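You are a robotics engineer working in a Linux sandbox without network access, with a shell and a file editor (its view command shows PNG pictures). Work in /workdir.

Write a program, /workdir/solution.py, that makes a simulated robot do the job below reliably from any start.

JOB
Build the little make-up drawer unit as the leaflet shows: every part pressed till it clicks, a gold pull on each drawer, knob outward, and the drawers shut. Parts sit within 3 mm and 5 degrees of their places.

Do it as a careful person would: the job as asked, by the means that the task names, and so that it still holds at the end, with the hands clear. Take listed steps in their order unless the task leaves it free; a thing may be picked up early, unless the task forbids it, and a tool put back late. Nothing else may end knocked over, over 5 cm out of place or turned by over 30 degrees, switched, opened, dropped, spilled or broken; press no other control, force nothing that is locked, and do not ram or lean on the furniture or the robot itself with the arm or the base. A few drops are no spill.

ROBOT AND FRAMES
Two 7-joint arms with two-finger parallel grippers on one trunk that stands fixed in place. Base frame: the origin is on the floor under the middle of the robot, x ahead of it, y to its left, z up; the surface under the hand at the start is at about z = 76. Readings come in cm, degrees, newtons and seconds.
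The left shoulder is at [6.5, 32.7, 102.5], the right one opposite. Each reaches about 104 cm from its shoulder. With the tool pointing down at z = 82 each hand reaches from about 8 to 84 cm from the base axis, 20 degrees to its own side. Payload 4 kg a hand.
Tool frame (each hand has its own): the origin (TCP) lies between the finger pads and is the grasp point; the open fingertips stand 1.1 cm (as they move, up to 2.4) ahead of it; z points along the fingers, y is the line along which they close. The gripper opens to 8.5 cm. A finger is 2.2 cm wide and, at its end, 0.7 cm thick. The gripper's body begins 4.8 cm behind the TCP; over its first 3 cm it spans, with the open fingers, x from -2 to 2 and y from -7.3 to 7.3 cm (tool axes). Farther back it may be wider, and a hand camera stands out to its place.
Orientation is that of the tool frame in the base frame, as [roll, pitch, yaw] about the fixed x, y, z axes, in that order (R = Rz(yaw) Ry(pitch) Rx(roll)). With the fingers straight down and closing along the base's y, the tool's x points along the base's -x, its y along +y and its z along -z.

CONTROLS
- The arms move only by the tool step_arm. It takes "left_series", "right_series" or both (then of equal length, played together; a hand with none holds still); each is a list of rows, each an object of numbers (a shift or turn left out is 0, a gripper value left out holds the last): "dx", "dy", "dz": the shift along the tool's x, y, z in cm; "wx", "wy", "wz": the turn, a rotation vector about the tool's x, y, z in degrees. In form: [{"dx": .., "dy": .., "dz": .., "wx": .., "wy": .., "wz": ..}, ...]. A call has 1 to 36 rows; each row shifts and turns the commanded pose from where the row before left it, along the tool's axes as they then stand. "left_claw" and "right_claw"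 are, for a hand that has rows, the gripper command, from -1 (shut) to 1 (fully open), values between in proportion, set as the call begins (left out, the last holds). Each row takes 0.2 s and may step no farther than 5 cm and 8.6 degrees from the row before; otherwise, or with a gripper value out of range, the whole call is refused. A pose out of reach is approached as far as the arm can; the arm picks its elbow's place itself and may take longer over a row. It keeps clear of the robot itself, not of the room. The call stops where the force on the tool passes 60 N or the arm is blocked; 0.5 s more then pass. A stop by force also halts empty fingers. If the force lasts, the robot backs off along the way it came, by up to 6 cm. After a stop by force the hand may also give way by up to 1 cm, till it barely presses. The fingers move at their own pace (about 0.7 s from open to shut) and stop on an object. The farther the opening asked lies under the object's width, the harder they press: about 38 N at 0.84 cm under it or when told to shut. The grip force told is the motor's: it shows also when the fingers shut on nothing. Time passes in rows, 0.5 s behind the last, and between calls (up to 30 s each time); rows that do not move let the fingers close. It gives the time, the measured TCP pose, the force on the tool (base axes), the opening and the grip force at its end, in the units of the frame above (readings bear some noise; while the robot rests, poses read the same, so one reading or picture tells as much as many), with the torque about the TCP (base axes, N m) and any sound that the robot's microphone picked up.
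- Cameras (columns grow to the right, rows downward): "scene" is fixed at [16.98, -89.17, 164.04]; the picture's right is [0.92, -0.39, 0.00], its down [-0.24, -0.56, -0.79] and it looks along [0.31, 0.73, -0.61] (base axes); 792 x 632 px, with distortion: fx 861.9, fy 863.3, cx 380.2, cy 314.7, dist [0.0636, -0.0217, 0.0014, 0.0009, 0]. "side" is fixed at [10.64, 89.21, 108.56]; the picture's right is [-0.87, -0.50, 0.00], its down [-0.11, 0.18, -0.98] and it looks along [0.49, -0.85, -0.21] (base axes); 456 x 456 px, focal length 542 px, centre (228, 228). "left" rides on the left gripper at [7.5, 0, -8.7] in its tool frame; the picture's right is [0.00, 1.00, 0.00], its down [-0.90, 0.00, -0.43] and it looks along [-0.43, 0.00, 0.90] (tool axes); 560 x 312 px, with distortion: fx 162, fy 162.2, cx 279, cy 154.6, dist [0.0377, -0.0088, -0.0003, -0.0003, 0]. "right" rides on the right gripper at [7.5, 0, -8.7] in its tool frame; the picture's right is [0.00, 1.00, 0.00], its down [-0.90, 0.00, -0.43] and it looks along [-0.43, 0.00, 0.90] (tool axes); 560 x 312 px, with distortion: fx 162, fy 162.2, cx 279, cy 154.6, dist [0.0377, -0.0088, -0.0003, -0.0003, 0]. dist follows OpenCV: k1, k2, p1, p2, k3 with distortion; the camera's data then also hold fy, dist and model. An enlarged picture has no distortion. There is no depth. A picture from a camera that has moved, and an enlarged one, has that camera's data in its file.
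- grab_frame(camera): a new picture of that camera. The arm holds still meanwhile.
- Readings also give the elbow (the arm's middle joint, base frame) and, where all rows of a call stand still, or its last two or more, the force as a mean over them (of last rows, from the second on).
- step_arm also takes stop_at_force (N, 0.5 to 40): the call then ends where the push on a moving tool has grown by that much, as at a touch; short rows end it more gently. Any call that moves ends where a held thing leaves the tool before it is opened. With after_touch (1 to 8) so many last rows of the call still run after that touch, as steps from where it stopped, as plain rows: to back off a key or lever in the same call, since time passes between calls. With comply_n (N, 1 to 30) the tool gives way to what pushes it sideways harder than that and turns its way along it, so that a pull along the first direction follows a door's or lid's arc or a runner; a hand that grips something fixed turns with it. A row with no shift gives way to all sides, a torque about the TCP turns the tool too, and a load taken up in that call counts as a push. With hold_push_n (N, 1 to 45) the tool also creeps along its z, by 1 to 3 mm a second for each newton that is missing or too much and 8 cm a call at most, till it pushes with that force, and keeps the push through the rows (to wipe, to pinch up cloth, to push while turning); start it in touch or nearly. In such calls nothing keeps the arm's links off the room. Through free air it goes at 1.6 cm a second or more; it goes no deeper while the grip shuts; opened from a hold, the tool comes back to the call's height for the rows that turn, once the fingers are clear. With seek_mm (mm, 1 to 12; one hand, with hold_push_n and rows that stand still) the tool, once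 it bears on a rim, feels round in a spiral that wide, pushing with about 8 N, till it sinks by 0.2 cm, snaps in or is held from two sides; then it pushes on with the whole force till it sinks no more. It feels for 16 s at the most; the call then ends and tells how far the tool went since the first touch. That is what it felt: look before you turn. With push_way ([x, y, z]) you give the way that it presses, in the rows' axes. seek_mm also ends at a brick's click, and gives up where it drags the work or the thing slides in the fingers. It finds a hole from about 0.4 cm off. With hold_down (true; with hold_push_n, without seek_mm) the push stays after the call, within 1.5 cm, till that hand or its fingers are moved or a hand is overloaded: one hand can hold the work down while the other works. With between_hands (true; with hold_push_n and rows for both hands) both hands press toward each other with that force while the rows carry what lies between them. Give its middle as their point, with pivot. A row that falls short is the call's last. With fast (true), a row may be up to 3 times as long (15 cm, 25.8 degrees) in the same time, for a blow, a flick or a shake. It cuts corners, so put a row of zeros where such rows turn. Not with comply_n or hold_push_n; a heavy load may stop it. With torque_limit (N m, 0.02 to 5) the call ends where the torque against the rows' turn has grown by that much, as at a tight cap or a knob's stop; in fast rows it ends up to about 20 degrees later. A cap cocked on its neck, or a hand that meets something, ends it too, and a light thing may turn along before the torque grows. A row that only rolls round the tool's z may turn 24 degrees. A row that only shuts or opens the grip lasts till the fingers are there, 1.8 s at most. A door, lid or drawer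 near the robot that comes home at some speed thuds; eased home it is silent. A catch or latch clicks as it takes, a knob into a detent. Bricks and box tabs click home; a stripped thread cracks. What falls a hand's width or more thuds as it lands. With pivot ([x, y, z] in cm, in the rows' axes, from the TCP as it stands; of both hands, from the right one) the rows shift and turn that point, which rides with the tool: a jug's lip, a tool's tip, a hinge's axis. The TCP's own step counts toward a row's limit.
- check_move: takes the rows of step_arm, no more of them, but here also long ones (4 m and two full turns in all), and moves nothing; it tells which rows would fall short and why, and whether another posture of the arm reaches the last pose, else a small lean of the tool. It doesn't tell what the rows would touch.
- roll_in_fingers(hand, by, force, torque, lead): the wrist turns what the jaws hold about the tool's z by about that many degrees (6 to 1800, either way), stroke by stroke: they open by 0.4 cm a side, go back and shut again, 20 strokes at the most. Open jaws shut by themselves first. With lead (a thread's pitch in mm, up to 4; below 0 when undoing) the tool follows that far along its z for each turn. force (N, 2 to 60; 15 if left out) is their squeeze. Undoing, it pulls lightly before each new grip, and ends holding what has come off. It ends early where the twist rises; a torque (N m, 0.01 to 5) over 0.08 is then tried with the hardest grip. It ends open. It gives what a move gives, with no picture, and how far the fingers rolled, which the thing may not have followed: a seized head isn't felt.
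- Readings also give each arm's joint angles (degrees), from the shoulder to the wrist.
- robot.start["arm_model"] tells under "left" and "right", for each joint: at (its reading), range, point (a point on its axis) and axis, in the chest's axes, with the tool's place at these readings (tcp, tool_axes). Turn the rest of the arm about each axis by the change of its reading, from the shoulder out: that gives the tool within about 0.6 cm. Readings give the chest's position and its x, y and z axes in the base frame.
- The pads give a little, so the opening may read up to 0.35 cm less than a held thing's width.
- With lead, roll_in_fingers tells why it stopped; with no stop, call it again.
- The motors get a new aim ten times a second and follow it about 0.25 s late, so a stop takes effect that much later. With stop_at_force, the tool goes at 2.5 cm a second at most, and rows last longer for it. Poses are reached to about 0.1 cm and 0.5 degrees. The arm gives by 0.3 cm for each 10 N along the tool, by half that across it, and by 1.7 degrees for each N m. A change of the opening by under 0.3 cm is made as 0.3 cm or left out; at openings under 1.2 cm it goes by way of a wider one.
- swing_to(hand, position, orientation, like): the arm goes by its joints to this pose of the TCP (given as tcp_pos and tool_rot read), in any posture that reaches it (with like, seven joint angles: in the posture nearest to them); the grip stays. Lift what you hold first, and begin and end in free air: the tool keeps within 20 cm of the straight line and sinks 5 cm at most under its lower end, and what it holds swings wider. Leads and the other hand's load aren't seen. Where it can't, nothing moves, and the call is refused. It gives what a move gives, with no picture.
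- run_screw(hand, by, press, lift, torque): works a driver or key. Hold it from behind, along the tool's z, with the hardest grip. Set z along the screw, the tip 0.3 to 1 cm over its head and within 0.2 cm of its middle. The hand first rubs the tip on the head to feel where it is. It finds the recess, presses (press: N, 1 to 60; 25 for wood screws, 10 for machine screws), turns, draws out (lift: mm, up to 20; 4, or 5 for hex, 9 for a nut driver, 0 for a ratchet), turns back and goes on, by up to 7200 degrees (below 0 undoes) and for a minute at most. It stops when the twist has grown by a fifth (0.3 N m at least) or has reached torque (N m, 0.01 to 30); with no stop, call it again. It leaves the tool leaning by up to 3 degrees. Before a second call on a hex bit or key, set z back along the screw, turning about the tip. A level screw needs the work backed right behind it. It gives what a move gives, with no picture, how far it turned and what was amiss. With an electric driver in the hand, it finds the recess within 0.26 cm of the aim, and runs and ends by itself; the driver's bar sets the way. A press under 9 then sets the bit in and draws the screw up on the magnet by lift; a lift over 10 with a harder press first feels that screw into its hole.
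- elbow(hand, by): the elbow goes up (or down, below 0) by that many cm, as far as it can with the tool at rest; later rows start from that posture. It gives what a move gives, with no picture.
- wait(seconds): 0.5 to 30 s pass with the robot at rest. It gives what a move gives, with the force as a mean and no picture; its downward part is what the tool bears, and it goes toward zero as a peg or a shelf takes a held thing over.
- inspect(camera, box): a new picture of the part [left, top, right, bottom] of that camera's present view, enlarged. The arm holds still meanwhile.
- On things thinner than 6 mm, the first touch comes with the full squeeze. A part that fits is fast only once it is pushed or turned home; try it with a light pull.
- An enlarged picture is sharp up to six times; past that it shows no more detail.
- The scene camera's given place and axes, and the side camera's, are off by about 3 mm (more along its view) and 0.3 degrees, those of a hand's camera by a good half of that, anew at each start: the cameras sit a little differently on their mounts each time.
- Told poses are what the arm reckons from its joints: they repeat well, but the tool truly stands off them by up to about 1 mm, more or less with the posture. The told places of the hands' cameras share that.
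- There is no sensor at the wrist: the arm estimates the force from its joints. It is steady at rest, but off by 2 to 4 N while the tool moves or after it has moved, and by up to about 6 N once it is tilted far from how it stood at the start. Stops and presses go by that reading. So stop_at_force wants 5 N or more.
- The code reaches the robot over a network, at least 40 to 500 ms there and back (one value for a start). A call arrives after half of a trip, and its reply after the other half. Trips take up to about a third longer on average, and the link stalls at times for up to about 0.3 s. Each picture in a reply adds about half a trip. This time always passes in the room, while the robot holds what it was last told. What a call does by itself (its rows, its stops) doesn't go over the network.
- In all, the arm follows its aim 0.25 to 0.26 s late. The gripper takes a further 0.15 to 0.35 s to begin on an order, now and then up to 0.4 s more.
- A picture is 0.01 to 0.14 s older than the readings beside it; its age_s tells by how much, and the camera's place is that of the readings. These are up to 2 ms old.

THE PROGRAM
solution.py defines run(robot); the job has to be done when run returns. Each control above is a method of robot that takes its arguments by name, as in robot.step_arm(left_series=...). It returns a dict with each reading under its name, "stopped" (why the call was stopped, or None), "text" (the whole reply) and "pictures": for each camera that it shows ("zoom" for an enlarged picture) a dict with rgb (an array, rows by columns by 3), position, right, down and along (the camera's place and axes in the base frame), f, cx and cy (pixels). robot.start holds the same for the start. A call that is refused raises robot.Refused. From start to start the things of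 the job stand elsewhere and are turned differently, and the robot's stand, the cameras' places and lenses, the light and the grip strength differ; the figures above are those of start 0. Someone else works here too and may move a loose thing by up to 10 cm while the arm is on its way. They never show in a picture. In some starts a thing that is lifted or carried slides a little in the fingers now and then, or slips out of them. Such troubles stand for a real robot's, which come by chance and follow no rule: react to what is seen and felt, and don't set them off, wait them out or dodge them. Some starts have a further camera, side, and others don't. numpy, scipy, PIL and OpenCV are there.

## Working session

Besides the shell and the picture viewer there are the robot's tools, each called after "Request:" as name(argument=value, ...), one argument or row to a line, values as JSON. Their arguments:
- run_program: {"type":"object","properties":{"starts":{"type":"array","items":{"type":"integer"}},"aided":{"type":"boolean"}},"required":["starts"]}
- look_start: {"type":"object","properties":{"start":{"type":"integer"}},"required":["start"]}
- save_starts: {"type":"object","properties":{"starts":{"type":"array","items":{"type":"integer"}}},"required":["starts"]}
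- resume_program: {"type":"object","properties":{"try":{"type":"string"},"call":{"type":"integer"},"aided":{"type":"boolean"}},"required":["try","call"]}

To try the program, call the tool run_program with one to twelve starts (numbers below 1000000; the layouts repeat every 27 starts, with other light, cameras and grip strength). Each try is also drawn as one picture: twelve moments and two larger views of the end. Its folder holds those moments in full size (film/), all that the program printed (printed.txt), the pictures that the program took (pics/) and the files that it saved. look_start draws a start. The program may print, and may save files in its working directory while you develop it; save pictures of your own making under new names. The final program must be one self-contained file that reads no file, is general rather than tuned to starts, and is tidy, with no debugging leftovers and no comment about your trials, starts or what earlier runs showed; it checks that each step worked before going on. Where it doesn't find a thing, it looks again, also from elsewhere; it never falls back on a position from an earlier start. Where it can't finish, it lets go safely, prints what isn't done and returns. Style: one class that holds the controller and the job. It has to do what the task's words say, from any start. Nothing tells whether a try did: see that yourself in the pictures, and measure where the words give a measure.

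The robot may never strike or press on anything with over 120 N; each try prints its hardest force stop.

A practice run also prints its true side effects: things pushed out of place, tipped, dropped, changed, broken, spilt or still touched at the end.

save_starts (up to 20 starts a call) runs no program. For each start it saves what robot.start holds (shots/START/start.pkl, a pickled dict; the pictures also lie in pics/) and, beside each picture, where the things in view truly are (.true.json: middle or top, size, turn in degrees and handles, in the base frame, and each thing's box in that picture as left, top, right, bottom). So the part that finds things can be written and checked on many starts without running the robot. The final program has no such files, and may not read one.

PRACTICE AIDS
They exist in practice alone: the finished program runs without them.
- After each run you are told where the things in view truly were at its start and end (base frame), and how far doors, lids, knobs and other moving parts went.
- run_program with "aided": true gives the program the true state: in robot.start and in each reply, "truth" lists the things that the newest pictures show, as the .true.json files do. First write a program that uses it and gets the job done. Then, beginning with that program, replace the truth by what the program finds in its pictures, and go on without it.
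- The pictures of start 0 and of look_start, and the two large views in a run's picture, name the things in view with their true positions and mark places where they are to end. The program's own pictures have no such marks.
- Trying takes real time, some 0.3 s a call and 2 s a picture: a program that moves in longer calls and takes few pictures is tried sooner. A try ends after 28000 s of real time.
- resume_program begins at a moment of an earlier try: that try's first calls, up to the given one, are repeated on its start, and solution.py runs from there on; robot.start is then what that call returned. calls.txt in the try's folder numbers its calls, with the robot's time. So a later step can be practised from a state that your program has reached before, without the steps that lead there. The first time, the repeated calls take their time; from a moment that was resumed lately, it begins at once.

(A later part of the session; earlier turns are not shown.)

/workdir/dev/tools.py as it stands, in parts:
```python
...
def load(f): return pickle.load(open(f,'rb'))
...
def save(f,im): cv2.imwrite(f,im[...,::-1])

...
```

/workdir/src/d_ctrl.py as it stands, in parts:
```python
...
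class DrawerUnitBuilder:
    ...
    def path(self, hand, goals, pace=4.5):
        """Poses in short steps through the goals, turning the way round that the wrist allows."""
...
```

Request:
run_program(
  starts=[1,3,5,11,12,13,14,16,17,18,24,26],
  aided=true,
)

```text
start 1: the program ran to its end; ended at 45 s after 28 calls; force stops 0; side effects: none; picture: runs/008_start1/film.png
truly, at the start (base frame, cm): pink drawer middle [53.0, 8.9, 78.4], turned -3.0 degrees; pink drawer middle [67.9, 20.5, 78.4], turned -90.0 degrees; pink drawer middle [69.2, 39.3, 78.4], turned -89.0 degrees; ribbed side panel middle [67.7, -27.4, 83.0], turned -90.0 degrees; ribbed side panel middle [67.7, -32.9, 83.0], turned -90.0 degrees; plain back panel middle [69.3, -16.5, 83.0], turned -90.0 degrees; cream top tray middle [57.1, -15.7, 79.5], turned 74.0 degrees; divider middle [55.3, -30.5, 78.6], turned -90.0 degrees; gold drawer pull middle [58.2, 37.9, 77.7], turned 61.0 degrees; gold drawer pull middle [51.8, 34.5, 77.7], turned -136.0 degrees; gold drawer pull middle [48.2, 19.8, 77.4], turned -127.0 degrees; drawer kit board middle [61.5, 3.0, 77.2], turned -90.0 degrees; cream plinth middle [67.6, 3.0, 77.7], turned -90.0 degrees
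truly, at the end (base frame, cm): pink drawer middle [53.0, 8.9, 78.4], turned -3.0 degrees; pink drawer middle [67.9, 20.5, 78.4], turned -90.0 degrees; pink drawer middle [69.2, 39.3, 78.4], turned -89.0 degrees; ribbed side panel middle [67.7, -27.4, 83.0], turned -90.0 degrees; ribbed side panel middle [67.7, -32.9, 83.0], turned -90.0 degrees; plain back panel middle [69.3, -16.5, 83.0], turned -90.0 degrees; cream top tray middle [57.1, -15.7, 79.5], turned 74.0 degrees; divider middle [55.3, -30.5, 78.6], turned -90.0 degrees; gold drawer pull middle [58.2, 37.9, 77.7], turned 61.0 degrees; gold drawer pull middle [51.8, 34.5, 77.7], turned -136.0 degrees; gold drawer pull middle [48.2, 19.8, 77.4], turned -127.0 degrees; drawer kit board middle [61.5, 3.0, 77.2], turned -90.0 degrees; cream plinth middle [67.6, 3.0, 77.7], turned -90.0 degrees; drawer kit leaflet middle [84.3, 3.0, 89.3], turned -90.0 degrees
right -36 [-13.9, 34.3, -22.9, 55.1, 12.6, 92.6, 175.3] [ 65.2  93.3 172.7]
left 36 [-26.5, 42.6, -59.5, 54.3, 36.2, 98.7, 161.5] [  65.2   93.3 -172.7]
right -12 [12.8, 41.2, -23.4, 42.8, 15.3, 98.0, 151.4] [ 68.5  98.5 150.4]
right [32.3, 40.8, -14.7, 73.7, 33.6, 51.5, 120.4] [ 59.   56.  113.6]
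left 12 [4.4, 47.1, -55.1, 42.0, 38.1, 103.0, 141.3] [  68.5   98.5 -150.4]
left [-32.7, 52.3, -54.3, 80.7, 45.8, 64.8, 152.8] [  55.9   55.6 -167.6]
left [-34.4, 45.9, -55.7, 95.1, 45.3, 58.3, 144.7] [  49.6   49.2 -159.7]
left [-16.0, 43.2, -53.9, 98.8, 44.7, 56.3, 125.4] [  48.    48.6 -138.7]
left [23.9, 30.2, 7.2, 101.8, -11.1, 47.2, -100.2] [ 47.2  48.5 128. ]

start 3: the program ran to its end; ended at 44 s after 28 calls; force stops 0; side effects: none; picture: runs/008_start3/film.png
truly, at the start (base frame, cm): pink drawer middle [59.4, 15.1, 78.4], turned 21.0 degrees; pink drawer middle [72.9, 10.5, 78.4], turned -90.0 degrees; pink drawer middle [73.4, 33.3, 78.4], turned -67.0 degrees; ribbed side panel middle [72.7, -37.4, 83.0], turned -90.0 degrees; ribbed side panel middle [72.7, -42.9, 83.0], turned -90.0 degrees; plain back panel middle [74.3, -26.5, 83.0], turned -90.0 degrees; cream top tray middle [62.8, -25.5, 79.5], turned 163.0 degrees; divider middle [60.3, -40.5, 78.6], turned -90.0 degrees; gold drawer pull middle [62.7, 30.7, 77.7], turned -113.0 degrees; gold drawer pull middle [64.5, 3.2, 77.7], turned 48.0 degrees; gold drawer pull middle [53.4, -2.1, 77.4], turned -131.0 degrees; drawer kit board middle [66.5, -7.0, 77.2], turned -90.0 degrees; cream plinth middle [72.6, -7.0, 77.7], turned -90.0 degrees
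truly, at the end (base frame, cm): pink drawer middle [59.4, 15.1, 78.4], turned 21.0 degrees; pink drawer middle [72.9, 10.5, 78.4], turned -90.0 degrees; pink drawer middle [73.4, 33.3, 78.4], turned -67.0 degrees; ribbed side panel middle [72.7, -37.4, 83.0], turned -90.0 degrees; ribbed side panel middle [72.7, -42.9, 83.0], turned -90.0 degrees; plain back panel middle [74.3, -26.5, 83.0], turned -90.0 degrees; cream top tray middle [62.8, -25.5, 79.5], turned 163.0 degrees; divider middle [60.3, -40.5, 78.6], turned -90.0 degrees; gold drawer pull middle [62.7, 30.7, 77.7], turned -113.0 degrees; gold drawer pull middle [64.5, 3.2, 77.7], turned 48.0 degrees; gold drawer pull middle [53.4, -2.1, 77.4], turned -131.0 degrees; drawer kit board middle [66.5, -7.0, 77.2], turned -90.0 degrees; cream plinth middle [72.6, -7.0, 77.7], turned -90.0 degrees; drawer kit leaflet middle [89.3, -7.0, 89.3], turned -90.0 degrees
right -36 [-27.7, 44.2, -64.5, 54.2, 39.7, 100.2, 159.7] [ 65.2  93.3 172.7]
left 36 [-15.0, 34.8, -25.4, 54.9, 14.1, 92.8, 174.4] [  65.2   93.3 -172.7]
right -12 [3.7, 48.2, -59.2, 41.8, 41.3, 104.0, 140.2] [ 68.5  98.5 150.4]
right [2.3, 48.7, -53.2, 76.7, 62.8, 61.2, 114.0] [ 57.6  50.5 124.1]
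left 12 [12.1, 41.5, -25.5, 42.6, 16.7, 98.4, 150.6] [  68.5   98.5 -150.4]
left [-9.1, 47.9, -22.8, 70.5, 20.0, 60.3, 164.9] [  60.    60.8 -162.6]
left [19.8, 60.8, -21.6, 42.0, 22.0, 75.6, 145.3] [  68.6   75.6 -144.6]
left [26.1, 50.0, -20.8, 65.2, 21.2, 64.3, 132.1] [  62.    65.  -129.4]
left [54.1, 50.7, 35.6, 67.7, -33.5, 68.4, -107.5] [ 61.7  64.  139.4]

start 5: the program ran to its end; ended at 47 s after 28 calls; force stops 0; side effects: none; picture: runs/008_start5/film.png
truly, at the start (base frame, cm): pink drawer middle [56.6, 6.3, 78.4], turned 83.0 degrees; pink drawer middle [70.4, 13.9, 78.4], turned 11.0 degrees; pink drawer middle [69.8, 36.2, 78.4], turned 114.0 degrees; ribbed side panel middle [72.7, -32.4, 83.0], turned -90.0 degrees; ribbed side panel middle [72.7, -37.9, 83.0], turned -90.0 degrees; plain back panel middle [74.3, -21.5, 83.0], turned -90.0 degrees; cream top tray middle [60.9, -18.0, 79.5], turned 81.0 degrees; divider middle [60.3, -35.5, 78.6], turned -90.0 degrees; gold drawer pull middle [55.0, 30.1, 77.7], turned 104.0 degrees; gold drawer pull middle [61.2, 15.7, 77.7], turned -15.0 degrees; gold drawer pull middle [52.7, 37.1, 77.2], turned 103.0 degrees; drawer kit board middle [66.5, -2.0, 77.2], turned -90.0 degrees; cream plinth middle [72.6, -2.0, 77.7], turned -90.0 degrees
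truly, at the end (base frame, cm): pink drawer middle [56.6, 6.3, 78.4], turned 83.0 degrees; pink drawer middle [70.4, 13.9, 78.4], turned 11.0 degrees; pink drawer middle [69.8, 36.2, 78.4], turned 114.0 degrees; ribbed side panel middle [72.7, -32.4, 83.0], turned -90.0 degrees; ribbed side panel middle [72.7, -37.9, 83.0], turned -90.0 degrees; plain back panel middle [74.3, -21.5, 83.0], turned -90.0 degrees; cream top tray middle [60.9, -18.0, 79.5], turned 81.0 degrees; divider middle [60.3, -35.5, 78.6], turned -90.0 degrees; gold drawer pull middle [55.0, 30.1, 77.7], turned 104.0 degrees; gold drawer pull middle [61.2, 15.7, 77.7], turned -15.0 degrees; gold drawer pull middle [52.7, 37.1, 77.2], turned 103.0 degrees; drawer kit board middle [66.5, -2.0, 77.2], turned -90.0 degrees; cream plinth middle [72.6, -2.0, 77.7], turned -90.0 degrees
right -36 [-14.7, 34.8, -25.0, 54.9, 14.0, 92.9, 174.4] [ 65.2  93.3 172.7]
left 36 [-17.1, 35.6, -30.5, 54.7, 17.2, 93.4, 172.6] [  65.2   93.3 -172.7]
right -12 [12.3, 41.6, -25.2, 42.4, 16.6, 98.5, 150.7] [ 68.5  98.5 150.4]
right [25.1, 42.4, -15.4, 70.8, 32.1, 50.7, 128.4] [ 60.   54.2 122.2]
left 12 [10.8, 42.1, -29.8, 42.5, 19.7, 98.8, 149.3] [  68.5   98.5 -150.4]
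left [-14.1, 40.0, -28.7, 88.9, 24.0, 52.1, 157.9] [  52.7   52.4 -156.4]
left [4.2, 49.9, -27.1, 67.8, 25.1, 63.0, 147.6] [  61.    62.7 -148. ]
left [-24.8, 38.4, -31.7, 93.5, 25.3, 50.1, 164.0] [  50.6   50.1 -163.6]
left [17.0, 34.8, 31.4, 98.3, -27.3, 55.1, -63.6] [ 49.2  52.3 103.9]

start 11: the program ran to its end; ended at 67 s after 32 calls; force stops 0; side effects: none; picture: runs/008_start11/film.png
truly, at the start (base frame, cm): pink drawer middle [51.9, 18.2, 78.4], turned 86.0 degrees; pink drawer middle [67.9, 15.5, 78.4], turned -90.0 degrees; pink drawer middle [58.3, 31.7, 78.4], turned 101.0 degrees; ribbed side panel middle [67.7, -32.3, 83.0], turned -90.0 degrees; ribbed side panel middle [67.7, -37.8, 83.0], turned -90.0 degrees; plain back panel middle [69.3, -21.5, 83.0], turned -90.0 degrees; cream top tray middle [58.9, -20.8, 79.5], turned -94.0 degrees; divider middle [55.3, -35.5, 78.6], turned -90.0 degrees; gold drawer pull middle [50.1, 27.9, 77.7], turned -8.0 degrees; gold drawer pull middle [67.5, 39.6, 77.2], turned 29.0 degrees; gold drawer pull middle [47.8, -2.3, 77.3], turned -18.0 degrees; drawer kit board middle [61.5, -2.0, 77.2], turned -90.0 degrees; cream plinth middle [67.6, -2.0, 77.7], turned -90.0 degrees; drawer kit leaflet middle [84.3, -2.0, 89.3], turned -90.0 degrees
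truly, at the end (base frame, cm): pink drawer middle [51.9, 18.2, 78.4], turned 86.0 degrees; pink drawer middle [67.9, 15.5, 78.4], turned -90.0 degrees; pink drawer middle [58.3, 31.7, 78.4], turned 101.0 degrees; ribbed side panel middle [67.7, -32.3, 83.0], turned -90.0 degrees; ribbed side panel middle [67.7, -37.8, 83.0], turned -90.0 degrees; plain back panel middle [69.3, -21.5, 83.0], turned -90.0 degrees; cream top tray middle [58.9, -20.8, 79.5], turned -94.0 degrees; divider middle [55.3, -35.5, 78.6], turned -90.0 degrees; gold drawer pull middle [50.1, 27.9, 77.7], turned -8.0 degrees; gold drawer pull middle [67.5, 39.6, 77.2], turned 29.0 degrees; gold drawer pull middle [47.8, -2.3, 77.3], turned -18.0 degrees; drawer kit board middle [61.5, -2.0, 77.2], turned -90.0 degrees; cream plinth middle [67.6, -2.0, 77.7], turned -90.0 degrees; drawer kit leaflet middle [84.3, -2.0, 89.3], turned -90.0 degrees
right -36 [-22.6, 38.7, -45.4, 54.4, 26.5, 95.6, 167.1] [ 65.2  93.3 172.7]
left 36 [-14.3, 34.5, -23.5, 55.0, 13.0, 92.7, 175.0] [  65.2   93.3 -172.7]
right -12 [7.4, 44.2, -41.9, 42.3, 28.3, 100.4, 145.5] [ 68.5  98.5 150.4]
right [14.1, 42.4, -39.9, 80.1, 53.0, 56.2, 110.7] [ 56.1  52.  114.5]
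left 12 [12.6, 41.3, -24.0, 42.7, 15.7, 98.3, 151.0] [  68.5   98.5 -150.4]
left [-8.2, 33.3, -21.7, 99.1, 17.7, 45.8, 158.2] [  48.2   48.3 -150. ]
left [-17.1, 55.5, -27.8, 55.8, 24.3, 68.5, 173.0] [  65.    67.9 -174.8]
left [6.5, 51.6, 26.2, 61.8, -26.5, 72.4, -70.8] [63.6 70.1 95.3]
left [22.7, 46.7, -31.3, 76.4, 29.7, 61.1, 120.6] [  57.8   60.  -122.6]
left [57.0, 44.5, 29.4, 78.2, -27.6, 61.3, -112.2] [ 57.6  58.4 145.5]

start 12: the program ran to its end; ended at 55 s after 29 calls; force stops 0; side effects: none; picture: runs/008_start12/film.png
truly, at the start (base frame, cm): pink drawer middle [53.5, 15.0, 78.4], turned 177.0 degrees; pink drawer middle [67.9, 25.5, 78.4], turned -90.0 degrees; pink drawer middle [68.9, 42.8, 78.4], turned 93.0 degrees; ribbed side panel middle [67.7, -22.3, 83.0], turned -90.0 degrees; ribbed side panel middle [67.7, -27.8, 83.0], turned -90.0 degrees; plain back panel middle [69.3, -11.5, 83.0], turned -90.0 degrees; cream top tray middle [55.4, -15.9, 79.5], turned -95.0 degrees; divider middle [55.3, -25.5, 78.6], turned -90.0 degrees; gold drawer pull middle [49.5, 38.4, 77.7], turned -19.0 degrees; gold drawer pull middle [47.1, 29.2, 77.2], turned 110.0 degrees; gold drawer pull middle [58.7, 36.5, 77.7], turned 154.0 degrees; drawer kit board middle [61.5, 8.0, 77.2], turned -90.0 degrees; cream plinth middle [67.6, 8.0, 77.7], turned -90.0 degrees; drawer kit leaflet middle [84.3, 8.0, 89.3], turned -90.0 degrees
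truly, at the end (base frame, cm): pink drawer middle [53.5, 15.0, 78.4], turned 177.0 degrees; pink drawer middle [67.9, 25.5, 78.4], turned -90.0 degrees; pink drawer middle [68.9, 42.8, 78.4], turned 93.0 degrees; ribbed side panel middle [67.7, -22.3, 83.0], turned -90.0 degrees; ribbed side panel middle [67.7, -27.8, 83.0], turned -90.0 degrees; plain back panel middle [69.3, -11.5, 83.0], turned -90.0 degrees; cream top tray middle [55.4, -15.9, 79.5], turned -95.0 degrees; divider middle [55.3, -25.5, 78.6], turned -90.0 degrees; gold drawer pull middle [49.5, 38.4, 77.7], turned -19.0 degrees; gold drawer pull middle [47.1, 29.2, 77.2], turned 110.0 degrees; gold drawer pull middle [58.7, 36.5, 77.7], turned 154.0 degrees; cream plinth middle [67.6, 8.0, 77.7], turned -90.0 degrees; drawer kit board middle [61.5, 8.0, 77.2], turned -90.0 degrees; drawer kit leaflet middle [84.3, 8.0, 89.3], turned -90.0 degrees; side hook middle [97.4, 57.5, 81.5], turned 108.0 degrees
right -36 [-16.2, 35.3, -28.3, 54.7, 15.9, 93.3, 173.4] [ 65.2  93.3 172.7]
left 36 [-13.8, 34.4, -22.6, 55.0, 12.6, 92.7, 175.3] [  65.2   93.3 -172.7]
right -12 [11.5, 41.9, -27.9, 42.4, 18.5, 98.7, 150.0] [ 68.5  98.5 150.4]
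right [35.0, 46.0, -18.4, 64.3, 36.9, 58.1, 117.7] [ 62.2  60.4 113.7]
left 12 [13.0, 41.3, -23.1, 42.5, 15.2, 98.3, 151.4] [  68.5   98.5 -150.4]
left [-30.0, 35.9, -35.0, 99.7, 26.9, 47.7, 163.4] [  47.7   47.4 -163.8]
left [-19.5, 33.3, -35.9, 104.5, 28.1, 45.8, 149.7] [  45.2   45.7 -149.2]
left [23.8, 27.8, 23.5, 108.5, -21.4, 47.4, -78.1] [ 44.2  46.7 117.2]
left [-20.2, 44.6, -30.0, 80.2, 25.0, 56.8, 165.2] [  56.2   56.1 -166.3]

start 13: the program ran to its end; ended at 47 s after 29 calls; force stops 0; side effects: none; picture: runs/008_start13/film.png
truly, at the start (base frame, cm): pink drawer middle [47.3, 11.5, 78.4], turned 89.0 degrees; pink drawer middle [62.9, 15.5, 78.4], turned -90.0 degrees; pink drawer middle [60.8, 33.7, 78.4], turned -154.0 degrees; ribbed side panel middle [62.7, -32.3, 83.0], turned -90.0 degrees; ribbed side panel middle [62.7, -37.8, 83.0], turned -90.0 degrees; plain back panel middle [64.3, -21.5, 83.0], turned -90.0 degrees; cream top tray middle [50.1, -20.4, 79.5], turned -146.0 degrees; divider middle [50.3, -35.5, 78.6], turned -90.0 degrees; gold drawer pull middle [49.9, 35.2, 77.7], turned -90.0 degrees; gold drawer pull middle [43.0, -0.9, 77.2], turned 168.0 degrees; gold drawer pull middle [45.5, 24.9, 77.7], turned -26.0 degrees; drawer kit board middle [56.5, -2.0, 77.2], turned -90.0 degrees; cream plinth middle [62.6, -2.0, 77.7], turned -90.0 degrees; drawer kit leaflet middle [79.3, -2.0, 89.3], turned -90.0 degrees
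truly, at the end (base frame, cm): pink drawer middle [47.3, 11.5, 78.4], turned 89.0 degrees; pink drawer middle [62.9, 15.5, 78.4], turned -90.0 degrees; pink drawer middle [60.8, 33.7, 78.4], turned -154.0 degrees; ribbed side panel middle [62.7, -32.3, 83.0], turned -90.0 degrees; ribbed side panel middle [62.7, -37.8, 83.0], turned -90.0 degrees; plain back panel middle [64.3, -21.5, 83.0], turned -90.0 degrees; cream top tray middle [50.1, -20.4, 79.5], turned -146.0 degrees; divider middle [50.3, -35.5, 78.6], turned -90.0 degrees; gold drawer pull middle [49.9, 35.2, 77.7], turned -90.0 degrees; gold drawer pull middle [43.0, -0.9, 77.2], turned 168.0 degrees; gold drawer pull middle [45.5, 24.9, 77.7], turned -26.0 degrees; drawer kit board middle [56.5, -2.0, 77.2], turned -90.0 degrees; cream plinth middle [62.6, -2.0, 77.7], turned -90.0 degrees; drawer kit leaflet middle [79.3, -2.0, 89.3], turned -90.0 degrees
right -36 [-14.0, 34.5, -23.1, 54.8, 12.9, 92.9, 175.4] [ 65.2  93.3 172.7]
left 36 [-16.1, 35.2, -28.1, 54.9, 15.7, 93.1, 173.4] [  65.2   93.3 -172.7]
right -12 [12.9, 41.3, -23.5, 42.5, 15.5, 98.3, 151.4] [ 68.5  98.5 150.4]
right [23.1, 34.2, -26.3, 89.1, 43.6, 48.6, 110.3] [ 52.4  50.8 106.8]
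left 12 [11.5, 41.9, -27.7, 42.4, 18.3, 98.7, 150.0] [  68.5   98.5 -150.4]
left [-22.0, 34.5, -28.9, 99.7, 22.6, 46.4, 162.9] [  47.8   47.6 -159.5]
left [24.4, 41.0, -28.9, 86.9, 27.3, 55.5, 117.9] [  53.4   55.4 -117.1]
left [62.8, 39.8, 32.6, 89.0, -29.7, 56.5, -110.4] [ 53.3  53.3 150.4]
left [-2.1, 28.7, -18.7, 107.0, 15.4, 41.6, 154.8] [  44.3   45.2 -142. ]

start 14: the program ran to its end; ended at 55 s after 29 calls; force stops 0; side effects: none; picture: runs/008_start14/film.png
truly, at the start (base frame, cm): pink drawer middle [53.5, -8.0, 78.4], turned 130.0 degrees; pink drawer middle [68.2, 4.1, 78.4], turned 84.0 degrees; pink drawer middle [67.9, 20.0, 78.4], turned -90.0 degrees; ribbed side panel middle [67.7, -42.4, 83.0], turned -90.0 degrees; ribbed side panel middle [67.7, -47.9, 83.0], turned -90.0 degrees; plain back panel middle [69.3, -31.5, 83.0], turned -90.0 degrees; cream top tray middle [55.8, -32.2, 79.5], turned 6.0 degrees; divider middle [55.3, -45.5, 78.6], turned -90.0 degrees; gold drawer pull middle [58.2, 14.3, 77.7], turned 114.0 degrees; gold drawer pull middle [53.9, 28.8, 77.4], turned -141.0 degrees; gold drawer pull middle [57.4, 2.9, 77.7], turned -49.0 degrees; drawer kit board middle [61.5, -12.0, 77.2], turned -90.0 degrees; cream plinth middle [67.6, -12.0, 77.7], turned -90.0 degrees; drawer kit leaflet middle [84.3, -12.0, 89.3], turned -90.0 degrees
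truly, at the end (base frame, cm): pink drawer middle [53.5, -8.0, 78.4], turned 130.0 degrees; pink drawer middle [68.2, 4.1, 78.4], turned 84.0 degrees; pink drawer middle [67.9, 20.0, 78.4], turned -90.0 degrees; ribbed side panel middle [67.7, -42.4, 83.0], turned -90.0 degrees; ribbed side panel middle [67.7, -47.9, 83.0], turned -90.0 degrees; plain back panel middle [69.3, -31.5, 83.0], turned -90.0 degrees; cream top tray middle [55.8, -32.2, 79.5], turned 6.0 degrees; divider middle [55.3, -45.5, 78.6], turned -90.0 degrees; gold drawer pull middle [58.2, 14.3, 77.7], turned 114.0 degrees; gold drawer pull middle [53.9, 28.8, 77.4], turned -141.0 degrees; gold drawer pull middle [57.4, 2.9, 77.7], turned -49.0 degrees; cream plinth middle [67.6, -12.0, 77.7], turned -90.0 degrees; drawer kit board middle [61.5, -12.0, 77.2], turned -90.0 degrees; drawer kit leaflet middle [84.3, -12.0, 89.3], turned -90.0 degrees; lipstick cap middle [98.8, -9.4, 80.6], turned 174.0 degrees; lipstick cap middle [98.7, -11.9, 81.6], turned 172.0 degrees
right -36 [-28.6, 46.6, -70.7, 54.0, 44.6, 102.2, 157.0] [ 65.2  93.3 172.7]
left 36 [-18.6, 36.3, -34.2, 54.6, 19.4, 93.9, 171.3] [  65.2   93.3 -172.7]
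right -12 [2.9, 49.8, -65.0, 41.6, 45.9, 105.6, 138.5] [ 68.5  98.5 150.4]
right [-9.2, 45.5, -63.2, 91.5, 68.2, 60.3, 106.8] [ 51.3  44.9 119.5]
left 12 [9.9, 42.5, -32.8, 42.6, 21.8, 99.1, 148.4] [  68.5   98.5 -150.4]
left [3.7, 47.6, -30.2, 74.1, 27.6, 60.6, 142.5] [  58.7   59.8 -144. ]
left [-15.0, 39.8, -32.4, 91.1, 27.0, 51.8, 153.5] [  51.7   51.5 -154.1]
left [25.7, 36.2, 30.3, 95.1, -27.3, 55.8, -74.2] [ 50.6  52.8 113.4]
left [17.9, 52.0, -26.5, 63.1, 25.8, 66.0, 135.4] [  62.6   65.5 -136.1]

start 16: the program ran to its end; ended at 58 s after 29 calls; force stops 0; side effects: none; picture: runs/008_start16/film.png
truly, at the start (base frame, cm): pink drawer middle [52.9, 0.4, 78.4], turned 172.0 degrees; pink drawer middle [67.9, 5.5, 78.4], turned -90.0 degrees; pink drawer middle [66.5, 21.9, 78.4], turned 43.0 degrees; ribbed side panel middle [67.7, -42.4, 83.0], turned -90.0 degrees; ribbed side panel middle [67.7, -47.9, 83.0], turned -90.0 degrees; plain back panel middle [69.3, -31.5, 83.0], turned -90.0 degrees; cream top tray middle [53.6, -14.6, 79.5], turned -179.0 degrees; divider middle [55.3, -45.5, 78.6], turned -90.0 degrees; gold drawer pull middle [52.0, 25.1, 77.7], turned -20.0 degrees; gold drawer pull middle [47.0, 14.3, 77.1], turned 90.0 degrees; gold drawer pull middle [56.6, 11.3, 77.7], turned 12.0 degrees; drawer kit board middle [61.5, -12.0, 77.2], turned -90.0 degrees; cream plinth middle [67.6, -12.0, 77.7], turned -90.0 degrees
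truly, at the end (base frame, cm): pink drawer middle [52.9, 0.4, 78.4], turned 172.0 degrees; pink drawer middle [67.9, 5.5, 78.4], turned -90.0 degrees; pink drawer middle [66.5, 21.9, 78.4], turned 43.0 degrees; ribbed side panel middle [67.7, -42.4, 83.0], turned -90.0 degrees; ribbed side panel middle [67.7, -47.9, 83.0], turned -90.0 degrees; plain back panel middle [69.3, -31.5, 83.0], turned -90.0 degrees; cream top tray middle [53.6, -14.6, 79.5], turned -179.0 degrees; divider middle [55.3, -45.5, 78.6], turned -90.0 degrees; gold drawer pull middle [52.0, 25.1, 77.7], turned -20.0 degrees; gold drawer pull middle [47.0, 14.3, 77.1], turned 90.0 degrees; gold drawer pull middle [56.6, 11.3, 77.7], turned 12.0 degrees; cream plinth middle [67.6, -12.0, 77.7], turned -90.0 degrees; drawer kit board middle [61.5, -12.0, 77.2], turned -90.0 degrees; drawer kit leaflet middle [84.3, -12.0, 89.3], turned -90.0 degrees
right -36 [-20.2, 37.2, -38.6, 54.6, 22.3, 94.5, 169.5] [ 65.2  93.3 172.7]
left 36 [-20.3, 37.1, -38.7, 54.6, 22.2, 94.5, 169.6] [  65.2   93.3 -172.7]
right -12 [9.0, 43.3, -36.3, 42.1, 24.4, 99.9, 147.2] [ 68.5  98.5 150.4]
right [-2.8, 38.8, -47.9, 91.2, 56.3, 51.3, 113.3] [ 51.3  44.9 119.5]
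left 12 [8.8, 43.2, -36.5, 42.3, 24.4, 99.7, 147.2] [  68.5   98.5 -150.4]
left [-12.4, 38.8, -34.9, 94.1, 29.3, 51.1, 146.5] [  50.3   50.4 -148.2]
left [1.0, 37.1, -35.4, 97.6, 30.6, 50.2, 130.6] [  48.7   49.7 -132. ]
left [42.7, 32.6, 25.2, 100.3, -23.6, 50.2, -95.9] [ 48.1  49.  134.9]
left [6.8, 47.1, -30.4, 75.2, 27.9, 60.3, 138.5] [  58.3   59.5 -140.1]

start 17: the program ran to its end; ended at 54 s after 29 calls; force stops 0; side effects: none; picture: runs/008_start17/film.png
truly, at the start (base frame, cm): pink drawer middle [55.4, -13.2, 78.4], turned -83.0 degrees; pink drawer middle [62.0, 2.6, 78.4], turned -13.0 degrees; pink drawer middle [67.9, 24.2, 78.4], turned 22.0 degrees; ribbed side panel middle [67.7, -42.4, 83.0], turned -90.0 degrees; ribbed side panel middle [67.7, -47.9, 83.0], turned -90.0 degrees; plain back panel middle [69.3, -31.5, 83.0], turned -90.0 degrees; cream top tray middle [59.3, -29.1, 79.5], turned 175.0 degrees; divider middle [55.3, -45.5, 78.6], turned -90.0 degrees; gold drawer pull middle [49.3, 28.6, 77.5], turned 42.0 degrees; gold drawer pull middle [54.7, 26.4, 77.7], turned -143.0 degrees; gold drawer pull middle [68.0, 14.9, 77.7], turned -138.0 degrees; drawer kit board middle [61.5, -12.0, 77.2], turned -90.0 degrees; cream plinth middle [67.6, -12.0, 77.7], turned -90.0 degrees; drawer kit leaflet middle [84.3, -12.0, 89.3], turned -90.0 degrees
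truly, at the end (base frame, cm): pink drawer middle [55.4, -13.2, 78.4], turned -83.0 degrees; pink drawer middle [62.0, 2.6, 78.4], turned -13.0 degrees; pink drawer middle [67.9, 24.2, 78.4], turned 22.0 degrees; ribbed side panel middle [67.7, -42.4, 83.0], turned -90.0 degrees; ribbed side panel middle [67.7, -47.9, 83.0], turned -90.0 degrees; plain back panel middle [69.3, -31.5, 83.0], turned -90.0 degrees; cream top tray middle [59.3, -29.1, 79.5], turned 175.0 degrees; divider middle [55.3, -45.5, 78.6], turned -90.0 degrees; gold drawer pull middle [49.3, 28.6, 77.5], turned 42.0 degrees; gold drawer pull middle [54.7, 26.4, 77.7], turned -143.0 degrees; gold drawer pull middle [68.0, 14.9, 77.7], turned -138.0 degrees; drawer kit leaflet middle [84.3, -12.0, 89.3], turned -90.0 degrees; cream plinth middle [67.6, -12.0, 77.7], turned -90.0 degrees; drawer kit board middle [61.5, -12.0, 77.2], turned -90.0 degrees; side hook middle [97.4, 37.5, 81.5], turned 108.0 degrees; side hook middle [100.1, 38.2, 81.5], turned 108.0 degrees
right -36 [-24.7, 40.2, -51.8, 54.6, 30.7, 96.6, 164.5] [ 65.2  93.3 172.7]
left 36 [-23.0, 38.9, -46.3, 54.6, 27.1, 95.6, 166.6] [  65.2   93.3 -172.7]
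right -12 [6.0, 45.2, -47.2, 42.4, 32.1, 101.1, 143.7] [ 68.5  98.5 150.4]
right [-7.0, 42.6, -57.2, 91.3, 63.4, 56.4, 109.4] [ 51.3  44.9 119.5]
left 12 [7.1, 44.4, -42.7, 42.4, 28.8, 100.4, 145.2] [  68.5   98.5 -150.4]
left [-22.3, 38.1, -43.0, 100.1, 34.7, 50.2, 144.5] [  47.4   47.5 -150.2]
left [19.4, 29.6, 17.4, 104.2, -18.1, 48.3, -82.0] [ 46.3  48.6 116.6]
left [-15.3, 42.8, -38.8, 88.5, 32.8, 55.1, 146.6] [  52.7   52.6 -152. ]
left [4.6, 61.3, -35.6, 45.7, 33.8, 75.6, 149.7] [  67.6   73.2 -154.4]

start 18: the program ran to its end; ended at 48 s after 29 calls; force stops 0; side effects: none; picture: runs/008_start18/film.png
truly, at the start (base frame, cm): pink drawer middle [48.4, 1.9, 78.4], turned -59.0 degrees; pink drawer middle [62.9, 15.5, 78.4], turned -90.0 degrees; pink drawer middle [62.2, 33.2, 78.4], turned -54.0 degrees; ribbed side panel middle [62.7, -32.4, 83.0], turned -90.0 degrees; ribbed side panel middle [62.7, -37.9, 83.0], turned -90.0 degrees; plain back panel middle [64.3, -21.5, 83.0], turned -90.0 degrees; cream top tray middle [52.3, -19.0, 79.5], turned 170.0 degrees; divider middle [50.3, -35.5, 78.6], turned -90.0 degrees; gold drawer pull middle [51.2, 38.9, 77.4], turned -60.0 degrees; gold drawer pull middle [48.7, 26.2, 77.7], turned 171.0 degrees; gold drawer pull middle [52.7, 17.3, 77.7], turned -46.0 degrees; drawer kit board middle [56.5, -2.0, 77.2], turned -90.0 degrees; cream plinth middle [62.6, -2.0, 77.7], turned -90.0 degrees; drawer kit leaflet middle [79.3, -2.0, 89.3], turned -90.0 degrees
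truly, at the end (base frame, cm): pink drawer middle [48.4, 1.9, 78.4], turned -59.0 degrees; pink drawer middle [62.9, 15.5, 78.4], turned -90.0 degrees; pink drawer middle [62.2, 33.2, 78.4], turned -54.0 degrees; ribbed side panel middle [62.7, -32.4, 83.0], turned -90.0 degrees; ribbed side panel middle [62.7, -37.9, 83.0], turned -90.0 degrees; plain back panel middle [64.3, -21.5, 83.0], turned -90.0 degrees; cream top tray middle [52.3, -19.0, 79.5], turned 170.0 degrees; divider middle [50.3, -35.5, 78.6], turned -90.0 degrees; gold drawer pull middle [51.2, 38.9, 77.4], turned -60.0 degrees; gold drawer pull middle [48.7, 26.2, 77.7], turned 171.0 degrees; gold drawer pull middle [52.7, 17.3, 77.7], turned -46.0 degrees; cream plinth middle [62.6, -2.0, 77.7], turned -90.0 degrees; drawer kit board middle [56.5, -2.0, 77.2], turned -90.0 degrees; drawer kit leaflet middle [79.3, -2.0, 89.3], turned -90.0 degrees
right -36 [-20.5, 37.2, -39.3, 54.7, 22.6, 94.3, 169.2] [ 65.2  93.3 172.7]
left 36 [146.1, -50.0, 97.1, 57.1, 52.0, 105.6, 153.9] [  65.2   93.3 -172.7]
right -12 [8.9, 43.4, -36.8, 42.1, 24.8, 99.9, 146.9] [ 68.5  98.5 150.4]
right [19.4, 35.6, -32.7, 89.4, 48.8, 50.5, 106.7] [ 52.4  50.8 106.8]
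left 12 [175.5, -56.3, 89.9, 46.1, 64.4, 112.7, 132.6] [  68.5   98.5 -150.4]
left [129.3, -68.5, 89.1, 98.7, 72.3, 84.1, 132.0] [  49.3   48.9 -165.3]
left [145.8, -36.2, 141.1, 101.2, 21.5, 51.1, -102.7] [ 48.   51.2 102.2]
left [143.4, -68.4, 87.2, 103.3, 72.9, 85.4, 112.8] [  47.1   47.4 -146.6]
left [157.9, -68.8, 91.8, 90.9, 73.4, 86.0, 111.6] [  52.8   53.2 -140.9]

start 24: the program ran to its end; ended at 62 s after 30 calls; force stops 0; side effects: none; picture: runs/008_start24/film.png
truly, at the start (base frame, cm): pink drawer middle [47.6, 0.4, 78.4], turned -10.0 degrees; pink drawer middle [61.6, 11.9, 78.4], turned -87.0 degrees; pink drawer middle [63.9, 33.0, 78.4], turned -108.0 degrees; ribbed side panel middle [62.7, -37.4, 83.0], turned -90.0 degrees; ribbed side panel middle [62.7, -42.9, 83.0], turned -90.0 degrees; plain back panel middle [64.3, -26.5, 83.0], turned -90.0 degrees; cream top tray middle [53.9, -21.2, 79.5], turned -2.0 degrees; divider middle [50.3, -40.5, 78.6], turned -90.0 degrees; gold drawer pull middle [45.3, 31.7, 77.7], turned 135.0 degrees; gold drawer pull middle [42.2, 16.7, 77.1], turned -82.0 degrees; gold drawer pull middle [48.1, -11.9, 77.7], turned 30.0 degrees; cream plinth middle [62.6, -7.0, 77.7], turned -90.0 degrees; drawer kit board middle [56.5, -7.0, 77.2], turned -90.0 degrees
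truly, at the end (base frame, cm): pink drawer middle [47.6, 0.4, 78.4], turned -10.0 degrees; pink drawer middle [61.6, 11.9, 78.4], turned -87.0 degrees; pink drawer middle [63.9, 33.0, 78.4], turned -108.0 degrees; ribbed side panel middle [62.7, -37.4, 83.0], turned -90.0 degrees; ribbed side panel middle [62.7, -42.9, 83.0], turned -90.0 degrees; plain back panel middle [64.3, -26.5, 83.0], turned -90.0 degrees; cream top tray middle [53.9, -21.2, 79.5], turned -2.0 degrees; divider middle [50.3, -40.5, 78.6], turned -90.0 degrees; gold drawer pull middle [45.3, 31.7, 77.7], turned 135.0 degrees; gold drawer pull middle [42.2, 16.7, 77.1], turned -82.0 degrees; gold drawer pull middle [48.1, -11.9, 77.7], turned 30.0 degrees; drawer kit board middle [56.5, -7.0, 77.2], turned -90.0 degrees; cream plinth middle [62.6, -7.0, 77.7], turned -90.0 degrees; drawer kit leaflet middle [79.3, -7.0, 89.3], turned -90.0 degrees
right -36 [-1.5, 32.5, 3.8, 55.6, -2.0, 91.9, -175.4] [ 65.2  93.3 172.7]
left 36 [-14.5, 34.5, -24.1, 55.1, 13.4, 92.7, 174.9] [  65.2   93.3 -172.7]
right -12 [45.0, 52.3, 84.1, 45.2, -58.0, 111.8, -175.4] [ 68.5  98.5 150.4]
right [44.7, 27.9, 15.2, 96.7, 9.9, 35.4, 140.6] [ 49.7  47.2 108.7]
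left 12 [12.5, 41.4, -24.4, 42.7, 16.0, 98.2, 151.1] [  68.5   98.5 -150.4]
left [-14.5, 28.3, -22.4, 108.8, 16.7, 40.8, 162.9] [  43.4   44.1 -151.4]
left [6.1, 28.9, -24.1, 108.2, 20.4, 42.4, 138.3] [  43.7   45.5 -128.6]
left [51.3, 28.6, 35.7, 110.8, -28.8, 47.6, -89.1] [ 43.1  44.4 137.6]
left [36.9, 53.3, -21.2, 58.3, 22.1, 68.4, 122.5] [  64.3   69.2 -121. ]

start 26: the program ran to its end; ended at 47 s after 28 calls; force stops 0; side effects: none; picture: runs/008_start26/film.png
truly, at the start (base frame, cm): pink drawer middle [60.1, 15.5, 78.4], turned -90.0 degrees; pink drawer middle [72.9, 15.5, 78.4], turned -90.0 degrees; pink drawer middle [68.4, 31.0, 78.4], turned -72.0 degrees; ribbed side panel middle [72.7, -32.4, 83.0], turned -90.0 degrees; ribbed side panel middle [72.7, -37.9, 83.0], turned -90.0 degrees; plain back panel middle [74.3, -21.5, 83.0], turned -90.0 degrees; cream top tray middle [61.9, -17.4, 79.5], turned -170.0 degrees; divider middle [60.3, -35.5, 78.6], turned -90.0 degrees; gold drawer pull middle [63.3, 5.1, 77.7], turned 130.0 degrees; gold drawer pull middle [55.5, 7.2, 77.7], turned -71.0 degrees; gold drawer pull middle [52.9, 36.3, 77.2], turned -87.0 degrees; drawer kit board middle [66.5, -2.0, 77.2], turned -90.0 degrees; cream plinth middle [72.6, -2.0, 77.7], turned -90.0 degrees; drawer kit leaflet middle [89.3, -2.0, 89.3], turned -90.0 degrees
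truly, at the end (base frame, cm): pink drawer middle [60.1, 15.5, 78.4], turned -90.0 degrees; pink drawer middle [72.9, 15.5, 78.4], turned -90.0 degrees; pink drawer middle [68.4, 31.0, 78.4], turned -72.0 degrees; ribbed side panel middle [72.7, -32.4, 83.0], turned -90.0 degrees; ribbed side panel middle [72.7, -37.9, 83.0], turned -90.0 degrees; plain back panel middle [74.3, -21.5, 83.0], turned -90.0 degrees; cream top tray middle [61.9, -17.4, 79.5], turned -170.0 degrees; divider middle [60.3, -35.5, 78.6], turned -90.0 degrees; gold drawer pull middle [63.3, 5.1, 77.7], turned 130.0 degrees; gold drawer pull middle [55.5, 7.2, 77.7], turned -71.0 degrees; gold drawer pull middle [52.9, 36.3, 77.2], turned -87.0 degrees; drawer kit board middle [66.5, -2.0, 77.2], turned -90.0 degrees; cream plinth middle [72.6, -2.0, 77.7], turned -90.0 degrees
right -36 [-20.4, 37.2, -38.9, 54.7, 22.2, 94.3, 169.5] [ 65.2  93.3 172.7]
left 36 [-19.0, 36.4, -35.3, 54.8, 20.1, 93.9, 170.7] [  65.2   93.3 -172.7]
right -12 [8.7, 43.2, -36.7, 42.6, 24.4, 99.4, 147.2] [ 68.5  98.5 150.4]
right [19.2, 44.3, -27.2, 70.6, 42.1, 54.1, 122.6] [ 60.   54.2 122.2]
left 12 [9.7, 42.8, -33.6, 42.1, 22.5, 99.4, 148.1] [  68.5   98.5 -150.4]
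left [15.3, 58.8, -29.2, 48.8, 28.5, 73.6, 141.6] [  66.7   71.9 -143.9]
left [11.6, 47.9, -30.1, 73.4, 28.3, 61.3, 134.3] [  59.    60.6 -136.3]
left [-24.8, 38.9, -33.4, 93.4, 26.8, 50.5, 161.5] [  50.7   50.3 -162.7]
left [16.9, 34.8, 29.8, 97.7, -26.3, 55.1, -65.7] [ 49.4  52.3 104.9]
```

```bash
cd /workdir; ls runs; cat runs/*_start11/printed.txt runs/*_start24/printed.txt
```

```text
003_start0
004_start0
005_start0
006_start4
007_start4
008_start1
008_start11
008_start12
008_start13
008_start14
008_start16
008_start17
008_start18
008_start24
008_start26
008_start3
008_start5
right -36 [-22.6, 38.7, -45.4, 54.4, 26.5, 95.6, 167.1] [ 65.2  93.3 172.7]
left 36 [-14.3, 34.5, -23.5, 55.0, 13.0, 92.7, 175.0] [  65.2   93.3 -172.7]
right -12 [7.4, 44.2, -41.9, 42.3, 28.3, 100.4, 145.5] [ 68.5  98.5 150.4]
right [14.1, 42.4, -39.9, 80.1, 53.0, 56.2, 110.7] [ 56.1  52.  114.5]
left 12 [12.6, 41.3, -24.0, 42.7, 15.7, 98.3, 151.0] [  68.5   98.5 -150.4]
left [-8.2, 33.3, -21.7, 99.1, 17.7, 45.8, 158.2] [  48.2   48.3 -150. ]
left [-17.1, 55.5, -27.8, 55.8, 24.3, 68.5, 173.0] [  65.    67.9 -174.8]
left [6.5, 51.6, 26.2, 61.8, -26.5, 72.4, -70.8] [63.6 70.1 95.3]
left [22.7, 46.7, -31.3, 76.4, 29.7, 61.1, 120.6] [  57.8   60.  -122.6]
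left [57.0, 44.5, 29.4, 78.2, -27.6, 61.3, -112.2] [ 57.6  58.4 145.5]
right -36 [-1.5, 32.5, 3.8, 55.6, -2.0, 91.9, -175.4] [ 65.2  93.3 172.7]
left 36 [-14.5, 34.5, -24.1, 55.1, 13.4, 92.7, 174.9] [  65.2   93.3 -172.7]
right -12 [45.0, 52.3, 84.1, 45.2, -58.0, 111.8, -175.4] [ 68.5  98.5 150.4]
right [44.7, 27.9, 15.2, 96.7, 9.9, 35.4, 140.6] [ 49.7  47.2 108.7]
left 12 [12.5, 41.4, -24.4, 42.7, 16.0, 98.2, 151.1] [  68.5   98.5 -150.4]
left [-14.5, 28.3, -22.4, 108.8, 16.7, 40.8, 162.9] [  43.4   44.1 -151.4]
left [6.1, 28.9, -24.1, 108.2, 20.4, 42.4, 138.3] [  43.7   45.5 -128.6]
left [51.3, 28.6, 35.7, 110.8, -28.8, 47.6, -89.1] [ 43.1  44.4 137.6]
left [36.9, 53.3, -21.2, 58.3, 22.1, 68.4, 122.5] [  64.3   69.2 -121. ]
```

```bash
cd /workdir; cat >> dev/tools.py <<'EOF'
def views(d,tag=None,g=None):
    import glob,types
    out=[]
    for f in sorted(glob.glob(d+'/v[0-9]*.pkl')):
        v=load(f)
        if tag and not v['tag'].startswith(tag): continue
        if g is not None:
            w=g['view_of'](dict(rgb=v['rgb'],position=v['eye'],right=v['axes'][0],down=v['axes'][1],along=v['axes'][2],f=v['f'],cx=v['centre'][0],cy=v['centre'][1]))
            v={**vars(w),**v}
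        v=types.SimpleNamespace(**v); v.file=f; out.append(v)
    return out
def sheet(ims,n,f='view/a.png'):
    H=max(i.shape[0] for i in ims); W=max(i.shape[1] for i in ims)
    ims=[np.pad(i,((0,H-i.shape[0]),(0,W-i.shape[1]),(0,0))) for i in ims]
    ims+= [ims[0]*0]*(-len(ims)%n)
    save(f,np.vstack([np.hstack(ims[i:i+n]) for i in range(0,len(ims),n)]))
def things(s):
    import json,glob
    th={}
    for f in sorted(glob.glob(f'/workdir/shots/{s%27}/pics/*.true.json')):
        for t in json.load(open(f))['things']: th[(t['name'],tuple(t['centre']))]=t
    return list(th.values())
EOF
cat > /tmp/m.py <<'EOF'
import sys,time,glob; sys.path.insert(0,'/workdir/dev')
from tools import *
for s in range(27):
    st=load(f'shots/{s}/start.pkl'); print(s,np.round(st['left_joint angles']).astype(int).tolist(),np.round(st['right_joint angles']).astype(int).tolist(),st['right_tool_rot'] if abs(abs(st['right_tool_rot'][2])-180)>1 else '')
o=[];p=[]
for d in sorted(glob.glob('runs/008*')):
    V=views(d,'survey'); s=int(d.split('start')[1])
    if s in (1,11,14,18,24): o+=[v.rgb[::-1,::-1] for v in (V[1],V[2],V[0])]
    P=views(d,'pull')
    for i,v in enumerate(P):
        if abs(v.told[1,0])>0.5: p+=[w.rgb[::-1,::-1][:,130:430] for w in (P[i-1],v)]
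sheet(o,3); sheet(p,6,'view/b.png')
EOF
python3 /tmp/m.py
```

```text
0 [121, -41, 75, 92, 40, 98, 136] [15, 21, -24, 71, 8, 90, 142] 
1 [-39, 25, -70, 82, 24, 88, 151] [18, 22, -23, 69, 9, 90, 141] 
2 [-30, 34, -72, 84, 32, 85, 138] [-12, 30, -48, 77, 22, 82, 144] 
3 [-2, 14, -32, 89, 8, 79, 150] [-31, 33, -71, 85, 32, 84, 140] 
4 [-14, 26, -46, 79, 18, 82, 149] [-7, 31, -45, 77, 22, 80, 143] 
5 [-10, 12, -38, 88, 8, 82, 152] [9, 20, -30, 73, 10, 90, 142] 
6 [-2, 21, -21, 86, 8, 75, 160] [0, 20, -38, 86, 13, 78, 141] 
7 [132, -44, 79, 90, 43, 97, 130] [-12, 30, -48, 79, 22, 81, 144] 
8 [-5, 18, -21, 83, 6, 80, 164] [-25, 33, -66, 83, 30, 83, 140] 
9 [9, 18, -24, 85, 7, 79, 146] [-42, 4, 2, 89, 0, 87, -136] 
10 [-38, 26, -70, 82, 24, 89, 150] [0, 20, -38, 86, 13, 78, 141] 
11 [2, 16, -30, 88, 8, 78, 148] [-11, 32, -48, 82, 24, 77, 142] 
12 [-9, 16, -22, 87, 6, 79, 167] [7, 32, -30, 71, 16, 80, 144] 
13 [-13, 20, -32, 90, 11, 73, 160] [17, 22, -23, 73, 8, 86, 141] 
14 [-4, 18, -41, 86, 12, 80, 143] [-35, 35, -80, 82, 34, 91, 138] 
15 [-7, 11, -33, 85, 6, 86, 154] [-5, 31, -41, 77, 20, 80, 144] 
16 [-15, 23, -43, 79, 16, 84, 153] [-8, 19, -45, 88, 14, 79, 142] 
17 [-10, 33, -48, 80, 24, 78, 141] [-23, 28, -57, 83, 24, 81, 146] 
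18 [131, -31, 78, 92, 31, 94, 128] [-10, 18, -46, 86, 13, 81, 143] 
19 [-9, 24, -35, 83, 14, 77, 153] [-33, 33, -70, 88, 31, 82, 140] 
20 [-26, 21, -66, 89, 20, 82, 139] [-28, 23, 16, 80, -6, 78, -135] 
21 [-44, 30, -74, 93, 29, 80, 146] [17, 22, -21, 78, 8, 82, 141] 
22 [6, 20, -31, 85, 10, 79, 143] [-27, 32, -67, 82, 29, 85, 141] 
23 [-3, 27, -32, 79, 14, 78, 150] [-10, 18, -45, 85, 12, 82, 144] 
24 [-5, 22, -27, 83, 10, 78, 157] [-48, 4, -1, 90, 0, 85, -133] 
25 [9, 18, -26, 84, 8, 80, 145] [-52, 4, -2, 90, 0, 85, -130] 
26 [-16, 22, -39, 87, 14, 76, 155] [-2, 32, -40, 76, 21, 79, 142] 
```

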